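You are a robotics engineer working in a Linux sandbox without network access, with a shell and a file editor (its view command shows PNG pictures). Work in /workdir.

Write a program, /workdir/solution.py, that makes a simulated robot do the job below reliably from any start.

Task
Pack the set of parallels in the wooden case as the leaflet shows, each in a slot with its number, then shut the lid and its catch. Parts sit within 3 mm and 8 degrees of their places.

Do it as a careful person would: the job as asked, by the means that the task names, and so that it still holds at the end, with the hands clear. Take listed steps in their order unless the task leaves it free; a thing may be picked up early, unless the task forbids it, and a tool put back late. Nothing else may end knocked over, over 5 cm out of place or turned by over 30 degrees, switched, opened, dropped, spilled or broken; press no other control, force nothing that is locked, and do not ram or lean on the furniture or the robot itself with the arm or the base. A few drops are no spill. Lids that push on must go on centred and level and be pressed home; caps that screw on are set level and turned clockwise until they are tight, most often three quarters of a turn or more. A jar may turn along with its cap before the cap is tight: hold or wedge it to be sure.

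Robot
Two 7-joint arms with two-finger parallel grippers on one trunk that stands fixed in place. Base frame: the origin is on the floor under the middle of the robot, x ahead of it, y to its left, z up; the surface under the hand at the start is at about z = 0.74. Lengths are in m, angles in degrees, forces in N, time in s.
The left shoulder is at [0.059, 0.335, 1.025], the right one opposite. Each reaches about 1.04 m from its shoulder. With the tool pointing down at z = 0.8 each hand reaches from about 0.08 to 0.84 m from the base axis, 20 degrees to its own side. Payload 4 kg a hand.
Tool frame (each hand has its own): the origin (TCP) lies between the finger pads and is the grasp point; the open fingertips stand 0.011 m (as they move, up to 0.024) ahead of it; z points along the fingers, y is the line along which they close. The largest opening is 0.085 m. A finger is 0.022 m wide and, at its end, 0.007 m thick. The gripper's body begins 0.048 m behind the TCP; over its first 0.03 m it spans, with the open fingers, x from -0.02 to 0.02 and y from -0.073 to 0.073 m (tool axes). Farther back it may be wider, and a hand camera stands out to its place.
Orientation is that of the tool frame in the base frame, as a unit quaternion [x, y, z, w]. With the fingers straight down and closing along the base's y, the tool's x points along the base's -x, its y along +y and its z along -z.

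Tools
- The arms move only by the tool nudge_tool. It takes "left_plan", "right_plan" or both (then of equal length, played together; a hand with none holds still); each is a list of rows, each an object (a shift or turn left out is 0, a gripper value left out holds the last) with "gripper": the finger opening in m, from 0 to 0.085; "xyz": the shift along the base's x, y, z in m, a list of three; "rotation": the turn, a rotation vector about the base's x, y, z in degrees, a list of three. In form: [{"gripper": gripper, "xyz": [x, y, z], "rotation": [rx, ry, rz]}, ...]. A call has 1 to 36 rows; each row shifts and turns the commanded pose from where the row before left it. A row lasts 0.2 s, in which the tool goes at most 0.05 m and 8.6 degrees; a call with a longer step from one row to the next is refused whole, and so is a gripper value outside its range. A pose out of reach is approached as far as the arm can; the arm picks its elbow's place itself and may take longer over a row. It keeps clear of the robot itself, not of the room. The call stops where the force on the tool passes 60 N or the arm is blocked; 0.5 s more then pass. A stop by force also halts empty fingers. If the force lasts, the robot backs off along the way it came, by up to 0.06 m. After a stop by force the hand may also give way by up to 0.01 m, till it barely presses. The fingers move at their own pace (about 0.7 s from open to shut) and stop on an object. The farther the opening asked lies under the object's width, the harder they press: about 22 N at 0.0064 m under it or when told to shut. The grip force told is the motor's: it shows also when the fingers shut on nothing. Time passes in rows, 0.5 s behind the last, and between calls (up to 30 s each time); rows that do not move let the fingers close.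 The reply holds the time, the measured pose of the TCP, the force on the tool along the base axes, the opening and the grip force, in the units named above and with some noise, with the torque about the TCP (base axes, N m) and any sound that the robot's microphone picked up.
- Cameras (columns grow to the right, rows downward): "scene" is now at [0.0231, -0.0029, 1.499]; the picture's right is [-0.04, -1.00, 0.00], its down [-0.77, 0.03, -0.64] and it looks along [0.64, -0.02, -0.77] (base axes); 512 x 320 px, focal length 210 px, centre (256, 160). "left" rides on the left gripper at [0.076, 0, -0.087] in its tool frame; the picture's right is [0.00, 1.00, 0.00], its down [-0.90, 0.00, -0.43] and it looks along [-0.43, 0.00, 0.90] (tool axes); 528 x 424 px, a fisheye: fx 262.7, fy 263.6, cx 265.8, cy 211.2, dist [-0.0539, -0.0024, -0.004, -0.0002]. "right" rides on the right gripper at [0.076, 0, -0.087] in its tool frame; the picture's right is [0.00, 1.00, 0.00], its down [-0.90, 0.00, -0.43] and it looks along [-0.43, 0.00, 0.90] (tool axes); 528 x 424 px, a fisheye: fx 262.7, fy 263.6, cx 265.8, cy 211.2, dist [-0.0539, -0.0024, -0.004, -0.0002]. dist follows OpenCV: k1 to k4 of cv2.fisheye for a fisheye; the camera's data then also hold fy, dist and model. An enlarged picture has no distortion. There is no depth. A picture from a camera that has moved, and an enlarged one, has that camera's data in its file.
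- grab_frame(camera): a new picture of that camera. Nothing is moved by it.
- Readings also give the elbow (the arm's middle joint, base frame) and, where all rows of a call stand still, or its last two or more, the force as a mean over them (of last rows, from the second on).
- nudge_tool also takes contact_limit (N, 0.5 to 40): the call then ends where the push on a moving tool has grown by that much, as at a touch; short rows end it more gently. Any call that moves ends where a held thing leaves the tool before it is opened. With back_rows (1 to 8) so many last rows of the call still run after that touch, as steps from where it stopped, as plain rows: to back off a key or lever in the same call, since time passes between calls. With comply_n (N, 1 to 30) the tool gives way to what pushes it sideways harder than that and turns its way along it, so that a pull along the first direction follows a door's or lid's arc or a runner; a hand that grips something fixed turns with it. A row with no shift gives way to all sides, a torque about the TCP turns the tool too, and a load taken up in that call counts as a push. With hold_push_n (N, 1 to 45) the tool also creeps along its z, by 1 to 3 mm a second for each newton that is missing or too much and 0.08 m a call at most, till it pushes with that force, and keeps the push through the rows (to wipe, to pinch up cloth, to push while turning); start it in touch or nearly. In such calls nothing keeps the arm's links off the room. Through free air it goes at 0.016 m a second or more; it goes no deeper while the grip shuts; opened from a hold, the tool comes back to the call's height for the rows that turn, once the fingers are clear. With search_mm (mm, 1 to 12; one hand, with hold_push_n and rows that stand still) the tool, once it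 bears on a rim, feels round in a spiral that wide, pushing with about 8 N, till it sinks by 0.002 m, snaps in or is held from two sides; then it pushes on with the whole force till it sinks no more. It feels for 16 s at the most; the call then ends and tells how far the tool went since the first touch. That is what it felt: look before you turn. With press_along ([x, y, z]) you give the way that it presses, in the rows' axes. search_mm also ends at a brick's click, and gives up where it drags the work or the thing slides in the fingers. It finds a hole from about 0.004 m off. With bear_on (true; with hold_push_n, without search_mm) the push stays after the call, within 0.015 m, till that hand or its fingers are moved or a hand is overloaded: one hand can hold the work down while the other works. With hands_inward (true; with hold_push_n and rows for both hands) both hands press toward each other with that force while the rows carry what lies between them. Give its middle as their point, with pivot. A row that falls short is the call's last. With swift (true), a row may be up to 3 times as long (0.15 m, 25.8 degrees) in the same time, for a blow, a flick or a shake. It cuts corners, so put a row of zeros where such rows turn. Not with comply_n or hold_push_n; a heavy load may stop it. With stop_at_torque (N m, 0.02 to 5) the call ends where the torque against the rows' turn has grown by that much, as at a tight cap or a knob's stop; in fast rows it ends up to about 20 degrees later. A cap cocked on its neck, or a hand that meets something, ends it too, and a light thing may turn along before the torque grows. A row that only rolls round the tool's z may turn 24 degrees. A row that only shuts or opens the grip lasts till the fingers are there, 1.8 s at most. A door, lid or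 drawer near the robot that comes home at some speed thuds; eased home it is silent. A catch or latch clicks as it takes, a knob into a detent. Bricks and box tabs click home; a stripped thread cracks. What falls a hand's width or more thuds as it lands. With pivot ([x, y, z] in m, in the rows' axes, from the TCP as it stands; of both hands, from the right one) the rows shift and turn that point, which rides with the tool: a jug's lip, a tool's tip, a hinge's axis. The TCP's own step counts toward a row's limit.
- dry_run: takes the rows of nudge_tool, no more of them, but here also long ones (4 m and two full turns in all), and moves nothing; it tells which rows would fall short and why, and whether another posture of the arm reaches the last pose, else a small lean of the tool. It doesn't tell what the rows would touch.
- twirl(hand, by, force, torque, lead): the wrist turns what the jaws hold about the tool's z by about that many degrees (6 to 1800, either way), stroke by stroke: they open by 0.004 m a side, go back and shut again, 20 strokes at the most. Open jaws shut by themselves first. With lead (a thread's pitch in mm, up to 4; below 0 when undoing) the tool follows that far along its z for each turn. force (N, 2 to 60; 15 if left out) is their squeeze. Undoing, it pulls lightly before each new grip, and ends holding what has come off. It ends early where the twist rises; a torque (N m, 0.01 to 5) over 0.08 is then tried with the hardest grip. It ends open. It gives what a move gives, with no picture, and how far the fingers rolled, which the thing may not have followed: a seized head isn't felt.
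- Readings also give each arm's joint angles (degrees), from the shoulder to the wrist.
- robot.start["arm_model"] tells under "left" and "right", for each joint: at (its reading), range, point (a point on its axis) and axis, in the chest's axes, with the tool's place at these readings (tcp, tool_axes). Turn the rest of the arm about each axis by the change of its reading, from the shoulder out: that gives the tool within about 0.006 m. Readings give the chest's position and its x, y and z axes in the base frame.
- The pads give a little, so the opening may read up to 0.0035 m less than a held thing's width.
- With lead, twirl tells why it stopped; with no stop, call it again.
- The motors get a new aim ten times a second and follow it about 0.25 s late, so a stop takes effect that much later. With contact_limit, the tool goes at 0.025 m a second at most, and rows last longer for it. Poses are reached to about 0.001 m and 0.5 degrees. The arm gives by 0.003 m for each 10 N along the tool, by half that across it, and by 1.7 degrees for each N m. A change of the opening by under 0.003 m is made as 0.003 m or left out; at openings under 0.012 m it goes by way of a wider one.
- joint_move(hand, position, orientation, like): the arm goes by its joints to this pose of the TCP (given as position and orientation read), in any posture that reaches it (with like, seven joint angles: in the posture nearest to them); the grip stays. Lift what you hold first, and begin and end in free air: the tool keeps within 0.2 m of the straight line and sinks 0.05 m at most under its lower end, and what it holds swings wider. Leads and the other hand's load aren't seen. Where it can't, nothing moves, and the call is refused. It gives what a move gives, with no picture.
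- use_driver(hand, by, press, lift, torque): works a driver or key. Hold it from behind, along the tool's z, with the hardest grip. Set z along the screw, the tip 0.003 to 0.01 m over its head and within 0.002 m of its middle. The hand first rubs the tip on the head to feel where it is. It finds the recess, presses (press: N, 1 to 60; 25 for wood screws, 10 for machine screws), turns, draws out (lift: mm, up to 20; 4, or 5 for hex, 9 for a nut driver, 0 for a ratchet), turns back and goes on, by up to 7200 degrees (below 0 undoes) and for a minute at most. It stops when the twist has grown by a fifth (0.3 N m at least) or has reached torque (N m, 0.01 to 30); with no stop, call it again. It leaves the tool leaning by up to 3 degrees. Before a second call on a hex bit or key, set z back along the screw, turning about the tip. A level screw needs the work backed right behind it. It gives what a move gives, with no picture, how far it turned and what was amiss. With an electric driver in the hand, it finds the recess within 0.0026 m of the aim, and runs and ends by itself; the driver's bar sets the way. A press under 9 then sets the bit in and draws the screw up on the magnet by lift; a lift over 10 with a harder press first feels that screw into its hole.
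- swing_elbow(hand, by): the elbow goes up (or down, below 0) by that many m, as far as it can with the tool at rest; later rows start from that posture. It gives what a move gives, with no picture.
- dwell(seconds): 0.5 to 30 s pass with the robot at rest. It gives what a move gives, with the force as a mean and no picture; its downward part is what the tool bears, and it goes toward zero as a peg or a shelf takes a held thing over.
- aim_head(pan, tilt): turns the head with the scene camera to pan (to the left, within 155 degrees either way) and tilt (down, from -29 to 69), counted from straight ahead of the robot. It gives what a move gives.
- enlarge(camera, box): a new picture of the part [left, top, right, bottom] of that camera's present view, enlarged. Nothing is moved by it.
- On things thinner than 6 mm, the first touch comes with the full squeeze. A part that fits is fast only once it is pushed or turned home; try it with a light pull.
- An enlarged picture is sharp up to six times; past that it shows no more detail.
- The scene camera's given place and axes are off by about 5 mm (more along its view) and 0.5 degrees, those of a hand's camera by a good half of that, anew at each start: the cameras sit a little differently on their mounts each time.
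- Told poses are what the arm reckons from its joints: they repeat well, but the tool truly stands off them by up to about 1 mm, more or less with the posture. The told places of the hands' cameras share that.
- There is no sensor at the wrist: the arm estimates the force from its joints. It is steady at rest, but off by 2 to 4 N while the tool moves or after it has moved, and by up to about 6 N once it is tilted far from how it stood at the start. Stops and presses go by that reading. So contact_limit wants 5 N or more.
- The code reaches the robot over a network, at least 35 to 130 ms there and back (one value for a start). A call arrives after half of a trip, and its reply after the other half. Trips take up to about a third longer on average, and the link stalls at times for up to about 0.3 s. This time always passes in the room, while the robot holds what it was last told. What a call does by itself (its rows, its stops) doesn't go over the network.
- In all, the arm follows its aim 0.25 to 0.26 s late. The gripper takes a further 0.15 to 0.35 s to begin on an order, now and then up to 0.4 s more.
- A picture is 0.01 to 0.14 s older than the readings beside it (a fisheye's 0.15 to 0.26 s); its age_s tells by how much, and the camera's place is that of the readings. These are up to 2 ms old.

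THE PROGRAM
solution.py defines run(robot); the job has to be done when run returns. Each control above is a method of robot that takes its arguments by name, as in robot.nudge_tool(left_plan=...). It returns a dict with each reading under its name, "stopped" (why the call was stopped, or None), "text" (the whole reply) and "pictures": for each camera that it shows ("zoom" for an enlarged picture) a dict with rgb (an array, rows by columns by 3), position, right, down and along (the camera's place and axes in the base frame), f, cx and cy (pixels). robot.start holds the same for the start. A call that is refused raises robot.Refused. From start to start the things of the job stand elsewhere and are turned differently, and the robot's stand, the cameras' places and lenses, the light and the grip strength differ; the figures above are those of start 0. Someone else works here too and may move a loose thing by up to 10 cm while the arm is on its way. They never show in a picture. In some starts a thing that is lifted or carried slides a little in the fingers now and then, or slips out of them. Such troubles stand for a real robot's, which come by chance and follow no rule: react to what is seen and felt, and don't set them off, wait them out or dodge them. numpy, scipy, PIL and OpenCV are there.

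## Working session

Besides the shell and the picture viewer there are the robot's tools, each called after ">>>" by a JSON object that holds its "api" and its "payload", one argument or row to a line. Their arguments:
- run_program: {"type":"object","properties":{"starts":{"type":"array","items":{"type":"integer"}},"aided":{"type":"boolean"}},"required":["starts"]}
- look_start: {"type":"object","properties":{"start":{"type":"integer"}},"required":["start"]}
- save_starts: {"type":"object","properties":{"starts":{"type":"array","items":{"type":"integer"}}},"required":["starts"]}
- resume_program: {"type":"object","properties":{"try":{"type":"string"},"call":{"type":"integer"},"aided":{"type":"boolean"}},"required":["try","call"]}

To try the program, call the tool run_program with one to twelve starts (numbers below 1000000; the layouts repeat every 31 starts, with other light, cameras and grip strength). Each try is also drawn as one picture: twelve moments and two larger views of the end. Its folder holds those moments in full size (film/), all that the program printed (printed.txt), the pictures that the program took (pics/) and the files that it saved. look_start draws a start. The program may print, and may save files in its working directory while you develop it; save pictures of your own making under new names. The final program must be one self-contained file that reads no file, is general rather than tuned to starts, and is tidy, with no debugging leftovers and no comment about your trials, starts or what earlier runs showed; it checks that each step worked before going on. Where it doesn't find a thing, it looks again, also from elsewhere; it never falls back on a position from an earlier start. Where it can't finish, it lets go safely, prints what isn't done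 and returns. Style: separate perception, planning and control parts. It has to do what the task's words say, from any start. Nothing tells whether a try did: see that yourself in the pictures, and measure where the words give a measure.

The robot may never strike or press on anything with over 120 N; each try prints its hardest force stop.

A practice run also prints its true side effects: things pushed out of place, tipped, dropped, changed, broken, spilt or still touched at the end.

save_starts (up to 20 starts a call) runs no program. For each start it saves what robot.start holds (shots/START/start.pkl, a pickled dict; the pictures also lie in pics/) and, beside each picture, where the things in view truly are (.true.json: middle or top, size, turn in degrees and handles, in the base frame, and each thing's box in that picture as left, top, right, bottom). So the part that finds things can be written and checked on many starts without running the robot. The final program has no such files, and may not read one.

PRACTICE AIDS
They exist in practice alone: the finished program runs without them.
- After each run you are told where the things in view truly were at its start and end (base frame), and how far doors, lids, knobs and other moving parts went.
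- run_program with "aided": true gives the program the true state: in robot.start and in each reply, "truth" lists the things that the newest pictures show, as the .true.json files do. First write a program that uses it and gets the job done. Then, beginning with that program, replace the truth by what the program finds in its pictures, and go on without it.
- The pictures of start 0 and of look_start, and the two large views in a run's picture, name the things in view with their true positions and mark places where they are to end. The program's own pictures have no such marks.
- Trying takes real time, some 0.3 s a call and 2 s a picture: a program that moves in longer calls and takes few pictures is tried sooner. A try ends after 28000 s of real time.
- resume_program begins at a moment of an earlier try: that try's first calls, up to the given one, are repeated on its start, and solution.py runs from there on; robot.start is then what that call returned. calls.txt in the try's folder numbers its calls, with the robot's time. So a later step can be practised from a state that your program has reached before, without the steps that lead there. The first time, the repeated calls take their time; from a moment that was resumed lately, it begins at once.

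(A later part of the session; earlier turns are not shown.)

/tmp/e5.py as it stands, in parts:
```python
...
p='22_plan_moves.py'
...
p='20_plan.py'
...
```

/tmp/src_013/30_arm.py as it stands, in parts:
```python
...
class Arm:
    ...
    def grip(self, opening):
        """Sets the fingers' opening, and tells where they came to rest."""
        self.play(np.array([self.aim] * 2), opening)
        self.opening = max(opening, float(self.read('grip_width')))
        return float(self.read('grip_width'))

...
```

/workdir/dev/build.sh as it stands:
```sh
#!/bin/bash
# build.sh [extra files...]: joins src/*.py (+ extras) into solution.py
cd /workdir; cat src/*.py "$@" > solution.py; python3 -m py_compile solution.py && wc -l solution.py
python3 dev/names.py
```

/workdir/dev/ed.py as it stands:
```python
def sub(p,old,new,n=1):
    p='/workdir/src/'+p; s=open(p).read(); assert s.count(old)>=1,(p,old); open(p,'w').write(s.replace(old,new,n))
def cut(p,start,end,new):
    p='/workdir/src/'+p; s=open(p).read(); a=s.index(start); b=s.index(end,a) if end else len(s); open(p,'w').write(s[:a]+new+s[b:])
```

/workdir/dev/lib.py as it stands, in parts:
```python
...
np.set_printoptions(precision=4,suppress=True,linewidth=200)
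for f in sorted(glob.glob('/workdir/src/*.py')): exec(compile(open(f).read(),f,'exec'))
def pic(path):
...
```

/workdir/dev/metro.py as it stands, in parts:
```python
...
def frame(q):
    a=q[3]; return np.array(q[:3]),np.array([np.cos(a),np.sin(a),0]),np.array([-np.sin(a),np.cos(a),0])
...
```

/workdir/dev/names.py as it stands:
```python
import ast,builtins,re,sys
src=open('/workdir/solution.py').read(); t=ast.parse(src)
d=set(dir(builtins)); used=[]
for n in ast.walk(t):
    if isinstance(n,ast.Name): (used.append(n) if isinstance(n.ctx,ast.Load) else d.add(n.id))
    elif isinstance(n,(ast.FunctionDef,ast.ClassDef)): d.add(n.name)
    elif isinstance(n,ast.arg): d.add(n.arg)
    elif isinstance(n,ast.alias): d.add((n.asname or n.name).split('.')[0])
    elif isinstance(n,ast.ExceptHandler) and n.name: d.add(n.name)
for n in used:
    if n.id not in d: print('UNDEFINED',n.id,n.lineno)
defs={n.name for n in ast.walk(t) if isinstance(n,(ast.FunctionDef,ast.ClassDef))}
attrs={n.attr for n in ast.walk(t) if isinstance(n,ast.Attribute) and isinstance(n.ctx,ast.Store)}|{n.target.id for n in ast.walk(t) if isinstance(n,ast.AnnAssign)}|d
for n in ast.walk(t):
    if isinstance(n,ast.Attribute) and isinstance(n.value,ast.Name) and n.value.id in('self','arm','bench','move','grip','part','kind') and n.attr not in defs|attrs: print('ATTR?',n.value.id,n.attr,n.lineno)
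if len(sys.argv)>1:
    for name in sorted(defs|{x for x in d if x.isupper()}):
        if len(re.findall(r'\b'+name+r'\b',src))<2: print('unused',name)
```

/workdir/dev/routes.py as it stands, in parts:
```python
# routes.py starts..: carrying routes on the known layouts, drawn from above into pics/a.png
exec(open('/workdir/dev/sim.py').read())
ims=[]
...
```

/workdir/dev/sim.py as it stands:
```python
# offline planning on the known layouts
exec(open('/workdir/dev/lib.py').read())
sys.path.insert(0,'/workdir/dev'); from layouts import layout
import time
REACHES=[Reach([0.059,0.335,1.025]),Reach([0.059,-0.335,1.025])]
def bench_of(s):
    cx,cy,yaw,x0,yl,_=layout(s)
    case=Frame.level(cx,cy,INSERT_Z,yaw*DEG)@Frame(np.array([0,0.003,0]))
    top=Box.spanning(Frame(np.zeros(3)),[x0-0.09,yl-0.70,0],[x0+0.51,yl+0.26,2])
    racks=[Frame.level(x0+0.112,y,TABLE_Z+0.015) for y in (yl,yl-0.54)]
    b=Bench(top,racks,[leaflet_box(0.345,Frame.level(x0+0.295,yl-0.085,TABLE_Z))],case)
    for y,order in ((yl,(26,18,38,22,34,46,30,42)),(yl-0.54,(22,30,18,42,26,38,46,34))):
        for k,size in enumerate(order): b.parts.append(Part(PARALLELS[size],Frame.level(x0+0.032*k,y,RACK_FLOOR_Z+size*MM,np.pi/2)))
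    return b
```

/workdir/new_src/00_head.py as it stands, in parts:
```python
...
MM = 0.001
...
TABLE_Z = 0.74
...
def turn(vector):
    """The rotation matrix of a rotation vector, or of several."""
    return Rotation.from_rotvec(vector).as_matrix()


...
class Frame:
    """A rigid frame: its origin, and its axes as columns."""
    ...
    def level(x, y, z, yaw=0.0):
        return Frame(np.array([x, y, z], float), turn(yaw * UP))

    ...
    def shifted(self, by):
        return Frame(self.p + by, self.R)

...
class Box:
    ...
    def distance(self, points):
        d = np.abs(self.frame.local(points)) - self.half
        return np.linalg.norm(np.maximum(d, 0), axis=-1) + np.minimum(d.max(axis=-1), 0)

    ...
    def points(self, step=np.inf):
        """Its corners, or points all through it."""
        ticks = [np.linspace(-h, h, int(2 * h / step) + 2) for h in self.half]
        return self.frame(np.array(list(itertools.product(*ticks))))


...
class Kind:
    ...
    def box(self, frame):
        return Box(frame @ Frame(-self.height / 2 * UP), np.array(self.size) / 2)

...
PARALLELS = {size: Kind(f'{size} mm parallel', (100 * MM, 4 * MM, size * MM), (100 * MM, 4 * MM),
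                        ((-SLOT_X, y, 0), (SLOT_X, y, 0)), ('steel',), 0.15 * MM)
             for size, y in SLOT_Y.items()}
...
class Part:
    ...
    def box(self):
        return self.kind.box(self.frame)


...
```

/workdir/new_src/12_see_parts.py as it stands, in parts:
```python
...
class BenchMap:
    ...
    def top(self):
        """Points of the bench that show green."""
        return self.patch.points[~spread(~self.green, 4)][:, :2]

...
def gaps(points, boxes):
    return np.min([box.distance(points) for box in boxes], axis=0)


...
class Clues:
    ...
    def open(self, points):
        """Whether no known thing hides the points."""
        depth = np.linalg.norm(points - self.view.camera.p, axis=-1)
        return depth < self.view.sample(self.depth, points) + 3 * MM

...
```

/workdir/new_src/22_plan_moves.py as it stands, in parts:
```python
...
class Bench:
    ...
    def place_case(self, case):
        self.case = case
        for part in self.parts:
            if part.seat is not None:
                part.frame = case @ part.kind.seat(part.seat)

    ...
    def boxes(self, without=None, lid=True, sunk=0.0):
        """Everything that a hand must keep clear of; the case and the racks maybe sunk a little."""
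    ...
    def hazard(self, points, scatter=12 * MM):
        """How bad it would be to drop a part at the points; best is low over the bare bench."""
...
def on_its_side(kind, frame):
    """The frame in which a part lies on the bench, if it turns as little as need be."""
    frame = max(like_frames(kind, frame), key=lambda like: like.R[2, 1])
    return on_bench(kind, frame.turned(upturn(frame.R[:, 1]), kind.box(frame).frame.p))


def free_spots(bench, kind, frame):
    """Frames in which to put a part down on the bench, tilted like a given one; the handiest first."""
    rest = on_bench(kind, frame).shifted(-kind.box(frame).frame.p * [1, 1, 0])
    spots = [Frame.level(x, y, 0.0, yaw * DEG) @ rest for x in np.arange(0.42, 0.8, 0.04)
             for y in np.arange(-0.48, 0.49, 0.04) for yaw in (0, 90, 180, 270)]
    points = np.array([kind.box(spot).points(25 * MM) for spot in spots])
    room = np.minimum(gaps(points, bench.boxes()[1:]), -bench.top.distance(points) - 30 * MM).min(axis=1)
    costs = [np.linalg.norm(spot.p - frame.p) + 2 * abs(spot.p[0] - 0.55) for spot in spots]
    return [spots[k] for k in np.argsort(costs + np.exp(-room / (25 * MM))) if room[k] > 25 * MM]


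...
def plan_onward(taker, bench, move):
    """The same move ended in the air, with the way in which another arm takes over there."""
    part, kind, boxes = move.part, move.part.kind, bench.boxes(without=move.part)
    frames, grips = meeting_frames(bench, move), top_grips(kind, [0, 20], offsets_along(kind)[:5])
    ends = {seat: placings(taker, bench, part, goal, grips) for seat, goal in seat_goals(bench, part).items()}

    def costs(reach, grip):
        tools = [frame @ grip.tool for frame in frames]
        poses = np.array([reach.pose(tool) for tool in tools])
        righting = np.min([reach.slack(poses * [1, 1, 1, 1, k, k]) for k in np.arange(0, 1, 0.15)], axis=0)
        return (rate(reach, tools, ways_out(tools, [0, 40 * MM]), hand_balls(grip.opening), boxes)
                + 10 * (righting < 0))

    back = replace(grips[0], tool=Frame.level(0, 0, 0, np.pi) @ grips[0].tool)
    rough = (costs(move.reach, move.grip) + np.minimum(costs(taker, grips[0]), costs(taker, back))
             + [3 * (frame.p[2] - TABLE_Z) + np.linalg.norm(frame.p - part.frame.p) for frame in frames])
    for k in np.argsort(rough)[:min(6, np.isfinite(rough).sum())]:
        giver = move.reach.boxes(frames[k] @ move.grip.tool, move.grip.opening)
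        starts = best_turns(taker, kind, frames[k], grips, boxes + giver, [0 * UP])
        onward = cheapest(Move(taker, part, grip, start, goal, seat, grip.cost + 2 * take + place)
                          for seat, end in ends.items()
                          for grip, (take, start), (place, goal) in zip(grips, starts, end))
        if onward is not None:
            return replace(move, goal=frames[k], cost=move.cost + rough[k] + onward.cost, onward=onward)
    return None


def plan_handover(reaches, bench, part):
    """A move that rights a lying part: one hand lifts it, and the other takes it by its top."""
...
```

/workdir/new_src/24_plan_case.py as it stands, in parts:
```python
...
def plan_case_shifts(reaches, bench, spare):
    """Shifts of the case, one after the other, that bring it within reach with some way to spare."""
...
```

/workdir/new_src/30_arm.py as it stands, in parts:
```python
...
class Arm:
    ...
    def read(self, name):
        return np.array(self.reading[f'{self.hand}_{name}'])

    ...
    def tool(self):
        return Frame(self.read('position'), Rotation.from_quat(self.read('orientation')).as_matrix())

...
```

```bash
cd /workdir && export OMP_NUM_THREADS=1 && cp -r src old_src_041 && python3 - <<'EOF'
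exec(open('dev/ed.py').read())
sub('22_plan_moves.py','''    return [spots[k] for k in np.argsort(costs + np.exp(-room / (25 * MM))) if room[k] > 25 * MM]''',
'''    cramped = np.exp(-room / (25 * MM)) + 2 * (room < 25 * MM)
    return [spots[k] for k in np.argsort(costs + cramped) if room[k] > 8 * MM]''')
sub('22_plan_moves.py','''             + [3 * (frame.p[2] - TABLE_Z) + np.linalg.norm(frame.p - part.frame.p) for frame in frames])''',
'''             + [0.1 * bench.hazard(frame.p) + np.linalg.norm(frame.p - part.frame.p) for frame in frames])''')
EOF
cat > /tmp/e4.py <<'EOF'
import sys
SRC=sys.argv[1]
exec(open('/workdir/dev/lib.py').read().replace("/workdir/src/","/workdir/"+SRC+"/"))
exec(open('/workdir/dev/sim.py').read().replace("exec(open('/workdir/dev/lib.py').read())",""))
rng=np.random.default_rng(5)
for L in range(31):
  b=bench_of(L)
  legs=plan_case_shifts(REACHES,b,20*MM)
  if legs: b.place_case(b.case.shifted(sum(legs)))
  for trial in range(2):
    size=int(rng.choice([46,42,34,26,18])); kind=PARALLELS[size]
    bb=replace(b,parts=[p for p in b.parts if p.kind.height<kind.height+1e-6])
    bb.parts.remove([p for p in bb.parts if p.kind is kind][0])
    while True:
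        x,y,yaw=rng.uniform(0.48,0.8),rng.uniform(-0.35,0.4),rng.uniform(0,6.28)
        fr=on_its_side(kind,Frame.level(x,y,0.8,yaw)@Frame(np.zeros(3),turn([np.pi/2,0,0])))
        pts=kind.box(fr).points(10*MM)
        if gaps(pts,bb.boxes()[1:]).min()>0.015 and bb.top.distance(pts).max()<-0.02: break
    part=Part(kind,fr,astray=True); bb.parts.append(part)
    t=time.time(); m=plan_handover(REACHES,bb,part)
    print(L,size,np.round([x,y],2),'front',round(bb.top.frame.p[0]-0.3,2), None if m is None else (m.goal.p.round(2),'inside',round(-1e3*bb.top.distance(m.goal.p)),'haz',round(float(bb.hazard(m.goal.p)),1),'off',round(1e3*m.grip.tool.p[0])),round(time.time()-t,1),flush=True)
EOF
(timeout 550 python3 /tmp/e4.py old_src_041 > /tmp/e4a.txt &  timeout 550 python3 /tmp/e4.py src > /tmp/e4b.txt; wait); paste -d'\n' /tmp/e4a.txt /tmp/e4b.txt | sed 's/array//' | cut -c1-120 | awk 'NR%2==1{a=$0} NR%2==0{sub(/.*front [0-9.]* /,"",$0); print a "  => " $0}'
```

```text
0 26 [ 0.64 -0.17] front 0.45 None 0.1  => None 0.1
0 18 [0.53 0.18] front 0.45 (([0.52, 0.2 , 0.84]), 'inside', 74, 'haz', 9.4, 'off', 20) 1.2  => (([0.6 , 0.1 , 0.89]), 'inside', 154, 'haz', 6.9, 'off', 20) 1.5
1 18 [ 0.78 -0.1 ] front 0.45 (([ 0.6 , -0.1 ,  0.89]), 'inside', 154, 'haz', 8.5, 'off', -40) 0.9  => (([ 0.6 , -0.2 ,  0.84]), 'inside', 154, 'haz', 4.5, 'off', -52) 1.0
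1 34 [ 0.78 -0.07] front 0.45 (([ 0.6 , -0.1 ,  0.89]), 'inside', 154, 'haz', 8.5, 'off', 24) 0.6  => (([ 0.6 , -0.1 ,  0.89]), 'inside', 154, 'haz', 8.5, 'off', 24) 0.7
2 46 [ 0.74 -0.18] front 0.4 (([ 0.44, -0.2 ,  0.84]), 'inside', 44, 'haz', 24.2, 'off', -20) 1.3  => (([ 0.6 , -0.1 ,  0.89]), 'inside', 204, 'haz', 8.5, 'off', -39) 1.5
2 42 [ 0.78 -0.08] front 0.4 (([ 0.44, -0.2 ,  0.84]), 'inside', 44, 'haz', 24.2, 'off', -20) 0.6  => (([ 0.44, -0.2 ,  0.84]), 'inside', 44, 'haz', 24.2, 'off', -20) 0.7
3 26 [0.67 0.39] front 0.4 (([ 0.52, -0.1 ,  0.84]), 'inside', 124, 'haz', 4.3, 'off', -4) 0.7  => (([ 0.52, -0.1 ,  0.84]), 'inside', 124, 'haz', 4.3, 'off', -4) 0.8
3 46 [ 0.73 -0.11] front 0.4 (([ 0.52, -0.1 ,  0.84]), 'inside', 124, 'haz', 4.3, 'off', 20) 0.8  => (([ 0.52, -0.1 ,  0.84]), 'inside', 124, 'haz', 4.3, 'off', 20) 0.9
4 42 [0.6  0.36] front 0.4 (([0.6 , 0.1 , 0.84]), 'inside', 204, 'haz', 4.3, 'off', -4) 0.9  => (([0.6 , 0.1 , 0.84]), 'inside', 204, 'haz', 4.3, 'off', -4) 0.9
4 34 [0.78 0.03] front 0.4 (([0.6 , 0.1 , 0.84]), 'inside', 204, 'haz', 4.3, 'off', 24) 1.2  => (([0.6 , 0.1 , 0.84]), 'inside', 204, 'haz', 4.3, 'off', 24) 1.4
5 18 [0.52 0.04] front 0.45 (([0.44, 0.2 , 0.84]), 'inside', -6, 'haz', 54.6, 'off', 0) 1.4  => (([0.52, 0.2 , 0.84]), 'inside', 74, 'haz', 8.9, 'off', 0) 1.7
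5 26 [0.71 0.27] front 0.45 (([0.52, 0.2 , 0.84]), 'inside', 74, 'haz', 8.9, 'off', -20) 0.8  => (([0.52, 0.2 , 0.84]), 'inside', 74, 'haz', 8.9, 'off', -20) 0.9
6 26 [0.65 0.4 ] front 0.4 (([0.44, 0.2 , 0.84]), 'inside', 44, 'haz', 23.2, 'off', -4) 0.8  => (([ 0.52, -0.2 ,  0.84]), 'inside', 124, 'haz', 7.6, 'off', 0) 0.9
6 18 [0.49 0.05] front 0.4 (([0.44, 0.1 , 0.84]), 'inside', 44, 'haz', 23.1, 'off', 32) 1.4  => (([ 0.52, -0.2 ,  0.84]), 'inside', 124, 'haz', 7.6, 'off', 32) 1.6
7 26 [ 0.77 -0.23] front 0.4 (([ 0.44, -0.2 ,  0.84]), 'inside', 44, 'haz', 23.8, 'off', -20) 0.7  => (([ 0.44, -0.2 ,  0.84]), 'inside', 44, 'haz', 23.8, 'off', -20) 0.9
7 46 [ 0.76 -0.24] front 0.4 (([ 0.52, -0.1 ,  0.84]), 'inside', 124, 'haz', 4.0, 'off', 20) 0.9  => (([ 0.52, -0.1 ,  0.84]), 'inside', 124, 'haz', 4.0, 'off', 20) 1.0
8 46 [0.56 0.33] front 0.4 (([0.44, 0.2 , 0.84]), 'inside', 44, 'haz', 23.8, 'off', -16) 0.9  => (([0.6 , 0.1 , 0.84]), 'inside', 204, 'haz', 4.1, 'off', -16) 1.0
8 34 [0.48 0.09] front 0.4 (([0.44, 0.1 , 0.84]), 'inside', 44, 'haz', 22.9, 'off', 0) 1.6  => (([0.6 , 0.1 , 0.84]), 'inside', 204, 'haz', 4.1, 'off', 0) 1.9
9 42 [ 0.78 -0.32] front 0.4 (([ 0.44, -0.2 ,  0.84]), 'inside', 44, 'haz', 25.3, 'off', 20) 0.9  => (([0.52, 0.2 , 0.84]), 'inside', 124, 'haz', 4.4, 'off', 20) 1.0
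9 46 [ 0.78 -0.19] front 0.4 None 0.1  => None 0.1
10 26 [ 0.77 -0.26] front 0.4 (([0.52, 0.2 , 0.84]), 'inside', 124, 'haz', 4.4, 'off', 20) 0.7  => (([0.52, 0.2 , 0.84]), 'inside', 124, 'haz', 4.4, 'off', 20) 0.8
10 42 [ 0.69 -0.33] front 0.4 (([ 0.44, -0.2 ,  0.84]), 'inside', 44, 'haz', 26.0, 'off', 16) 0.9  => (([0.52, 0.2 , 0.84]), 'inside', 124, 'haz', 4.4, 'off', 16) 1.0
11 26 [0.62 0.2 ] front 0.4 (([0.52, 0.2 , 0.84]), 'inside', 124, 'haz', 3.8, 'off', 16) 0.6  => (([0.52, 0.2 , 0.84]), 'inside', 124, 'haz', 3.8, 'off', 16) 0.8
11 42 [0.68 0.19] front 0.4 (([0.52, 0.2 , 0.84]), 'inside', 124, 'haz', 3.8, 'off', -4) 1.6  => (([0.52, 0.2 , 0.84]), 'inside', 124, 'haz', 3.8, 'off', -4) 1.9
12 42 [ 0.77 -0.25] front 0.4 None 0.1  => None 0.1
12 26 [0.5  0.21] front 0.4 (([ 0.44, -0.2 ,  0.84]), 'inside', 44, 'haz', 23.8, 'off', 36) 1.4  => (([ 0.6 , -0.1 ,  0.89]), 'inside', 204, 'haz', 6.3, 'off', 20) 1.6
13 18 [ 0.6  -0.33] front 0.4 (([ 0.44, -0.2 ,  0.84]), 'inside', 44, 'haz', 24.6, 'off', 0) 0.7  => (([0.52, 0.2 , 0.84]), 'inside', 124, 'haz', 4.4, 'off', 0) 0.8
13 46 [0.67 0.16] front 0.4 (([0.52, 0.2 , 0.84]), 'inside', 124, 'haz', 4.4, 'off', 16) 1.7  => (([0.52, 0.2 , 0.84]), 'inside', 124, 'haz', 4.4, 'off', 16) 1.9
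14 26 [ 0.77 -0.21] front 0.4 (([ 0.44, -0.2 ,  0.84]), 'inside', 44, 'haz', 26.4, 'off', 20) 0.6  => (([0.52, 0.2 , 0.84]), 'inside', 124, 'haz', 6.5, 'off', 20) 0.7
14 42 [0.75 0.01] front 0.4 (([0.52, 0.2 , 0.84]), 'inside', 124, 'haz', 6.5, 'off', -23) 0.7  => (([0.52, 0.2 , 0.84]), 'inside', 124, 'haz', 6.5, 'off', -23) 0.9
15 26 [ 0.74 -0.27] front 0.4 (([ 0.6 , -0.1 ,  0.84]), 'inside', 204, 'haz', 4.7, 'off', 4) 0.7  => (([ 0.6 , -0.1 ,  0.84]), 'inside', 204, 'haz', 4.7, 'off', 4) 0.8
15 18 [0.73 0.24] front 0.4 (([ 0.6 , -0.1 ,  0.84]), 'inside', 204, 'haz', 4.7, 'off', 0) 0.6  => (([ 0.6 , -0.1 ,  0.84]), 'inside', 204, 'haz', 4.7, 'off', 0) 0.8
16 18 [ 0.48 -0.11] front 0.4 (([ 0.52, -0.1 ,  0.84]), 'inside', 124, 'haz', 4.1, 'off', -16) 1.3  => (([ 0.52, -0.1 ,  0.84]), 'inside', 124, 'haz', 4.1, 'off', -16) 1.6
16 42 [ 0.78 -0.29] front 0.4 (([ 0.52, -0.1 ,  0.84]), 'inside', 124, 'haz', 4.1, 'off', 20) 0.9  => (([ 0.52, -0.1 ,  0.84]), 'inside', 124, 'haz', 4.1, 'off', 20) 1.1
17 26 [ 0.77 -0.05] front 0.4 (([ 0.52, -0.1 ,  0.84]), 'inside', 124, 'haz', 4.4, 'off', 20) 0.7  => (([ 0.52, -0.1 ,  0.84]), 'inside', 124, 'haz', 4.4, 'off', 20) 0.8
17 46 [ 0.62 -0.28] front 0.4 (([ 0.44, -0.2 ,  0.84]), 'inside', 44, 'haz', 23.8, 'off', 4) 0.9  => (([ 0.52, -0.1 ,  0.84]), 'inside', 124, 'haz', 4.4, 'off', 4) 1.1
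18 18 [0.48 0.13] front 0.4 (([0.44, 0.2 , 0.84]), 'inside', 44, 'haz', 23.8, 'off', 16) 1.3  => (([0.6 , 0.1 , 0.89]), 'inside', 204, 'haz', 5.9, 'off', 0) 1.4
18 46 [ 0.8  -0.35] front 0.4 (([0.44, 0.2 , 0.84]), 'inside', 44, 'haz', 23.8, 'off', -20) 0.9  => (([0.52, 0.1 , 0.89]), 'inside', 124, 'haz', 8.3, 'off', -4) 0.9
19 42 [0.61 0.37] front 0.4 (([0.44, 0.2 , 0.84]), 'inside', 44, 'haz', 24.3, 'off', 4) 0.7  => (([0.6 , 0.1 , 0.89]), 'inside', 204, 'haz', 8.3, 'off', -4) 0.8
19 34 [ 0.78 -0.  ] front 0.4 (([0.6 , 0.  , 0.89]), 'inside', 204, 'haz', 9.5, 'off', 24) 0.7  => (([0.6 , 0.1 , 0.89]), 'inside', 204, 'haz', 8.3, 'off', 24) 0.7
20 26 [0.66 0.39] front 0.4 (([0.44, 0.2 , 0.84]), 'inside', 44, 'haz', 23.8, 'off', -4) 0.7  => (([0.52, 0.1 , 0.84]), 'inside', 124, 'haz', 4.1, 'off', -4) 0.9
20 26 [ 0.52 -0.21] front 0.4 (([ 0.44, -0.1 ,  0.84]), 'inside', 44, 'haz', 23.1, 'off', -20) 1.4  => (([0.52, 0.1 , 0.84]), 'inside', 124, 'haz', 4.1, 'off', -20) 1.6
21 26 [ 0.79 -0.27] front 0.4 (([ 0.44, -0.2 ,  0.84]), 'inside', 44, 'haz', 25.5, 'off', 20) 0.8  => (([0.52, 0.2 , 0.84]), 'inside', 124, 'haz', 4.5, 'off', 20) 0.9
21 26 [ 0.78 -0.15] front 0.4 None 0.1  => None 0.1
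22 34 [0.78 0.07] front 0.4 (([ 0.44, -0.1 ,  1.04]), 'inside', 44, 'haz', 73.7, 'off', 24) 0.6  => (([ 0.52, -0.2 ,  0.96]), 'inside', 124, 'haz', 27.3, 'off', 24) 0.8
22 46 [0.79 0.07] front 0.4 None 0.1  => None 0.1
23 26 [ 0.75 -0.32] front 0.4 (([ 0.52, -0.2 ,  0.84]), 'inside', 124, 'haz', 7.7, 'off', 4) 0.7  => (([ 0.6 , -0.1 ,  0.89]), 'inside', 204, 'haz', 6.3, 'off', 4) 0.9
23 34 [ 0.72 -0.31] front 0.4 (([ 0.44, -0.2 ,  0.84]), 'inside', 44, 'haz', 23.9, 'off', 20) 0.7  => (([ 0.6 , -0.1 ,  0.89]), 'inside', 204, 'haz', 6.3, 'off', 20) 0.8
24 26 [0.62 0.4 ] front 0.45 (([0.44, 0.2 , 0.84]), 'inside', -6, 'haz', 54.9, 'off', 0) 0.8  => (([ 0.6 , -0.1 ,  0.89]), 'inside', 154, 'haz', 6.7, 'off', 0) 1.0
24 46 [0.53 0.33] front 0.45 (([0.44, 0.2 , 0.84]), 'inside', -6, 'haz', 54.9, 'off', 16) 1.0  => (([ 0.6 , -0.1 ,  0.89]), 'inside', 154, 'haz', 6.7, 'off', 16) 1.1
25 26 [0.78 0.05] front 0.4 (([0.6 , 0.1 , 0.89]), 'inside', 204, 'haz', 6.5, 'off', -20) 1.2  => (([0.6 , 0.1 , 0.89]), 'inside', 204, 'haz', 6.5, 'off', -20) 1.3
25 42 [ 0.75 -0.09] front 0.4 (([ 0.44, -0.2 ,  0.84]), 'inside', 44, 'haz', 25.4, 'off', -20) 0.8  => (([0.44, 0.2 , 0.84]), 'inside', 44, 'haz', 23.7, 'off', -20) 0.8
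26 46 [0.76 0.02] front 0.3 (([ 0.52, -0.2 ,  0.84]), 'inside', 224, 'haz', 3.9, 'off', 23) 1.1  => (([ 0.52, -0.2 ,  0.84]), 'inside', 224, 'haz', 3.9, 'off', 23) 1.1
26 42 [0.52 0.3 ] front 0.3 (([0.44, 0.2 , 0.89]), 'inside', 144, 'haz', 11.9, 'off', 0) 2.1  => (([ 0.52, -0.2 ,  0.84]), 'inside', 224, 'haz', 3.9, 'off', 0) 2.2
27 34 [ 0.54 -0.32] front 0.4 (([ 0.44, -0.2 ,  0.84]), 'inside', 44, 'haz', 23.9, 'off', 16) 0.7  => (([0.52, 0.2 , 0.84]), 'inside', 124, 'haz', 4.2, 'off', 0) 0.8
27 34 [0.77 0.22] front 0.4 (([0.44, 0.2 , 0.84]), 'inside', 44, 'haz', 22.5, 'off', 20) 0.7  => (([0.44, 0.2 , 0.84]), 'inside', 44, 'haz', 22.5, 'off', 20) 0.9
28 46 [0.66 0.28] front 0.4 (([ 0.52, -0.2 ,  0.84]), 'inside', 124, 'haz', 3.7, 'off', 16) 0.9  => (([ 0.52, -0.2 ,  0.84]), 'inside', 124, 'haz', 3.7, 'off', 16) 1.0
28 26 [0.66 0.29] front 0.4 (([ 0.52, -0.2 ,  0.84]), 'inside', 124, 'haz', 3.7, 'off', 0) 0.7  => (([ 0.52, -0.2 ,  0.84]), 'inside', 124, 'haz', 3.7, 'off', 0) 0.8
29 34 [ 0.78 -0.11] front 0.4 None 0.0  => None 0.0
29 46 [ 0.76 -0.12] front 0.4 (([0.6 , 0.2 , 0.84]), 'inside', 204, 'haz', 4.2, 'off', 39) 0.8  => (([0.6 , 0.2 , 0.84]), 'inside', 204, 'haz', 4.2, 'off', 39) 0.9
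30 42 [0.72 0.36] front 0.45 (([0.44, 0.2 , 0.84]), 'inside', -6, 'haz', 56.1, 'off', -4) 0.8  => (([ 0.6 , -0.1 ,  0.89]), 'inside', 154, 'haz', 9.1, 'off', 0) 0.8
30 26 [ 0.77 -0.02] front 0.45 (([0.6 , 0.  , 0.89]), 'inside', 154, 'haz', 10.3, 'off', 20) 0.6  => (([ 0.6 , -0.1 ,  0.89]), 'inside', 154, 'haz', 9.1, 'off', 20) 0.7
```

```bash
cd /workdir
dev/build.sh dev/log.py
```

```text
2818 solution.py
ATTR? arm shape 1188
```

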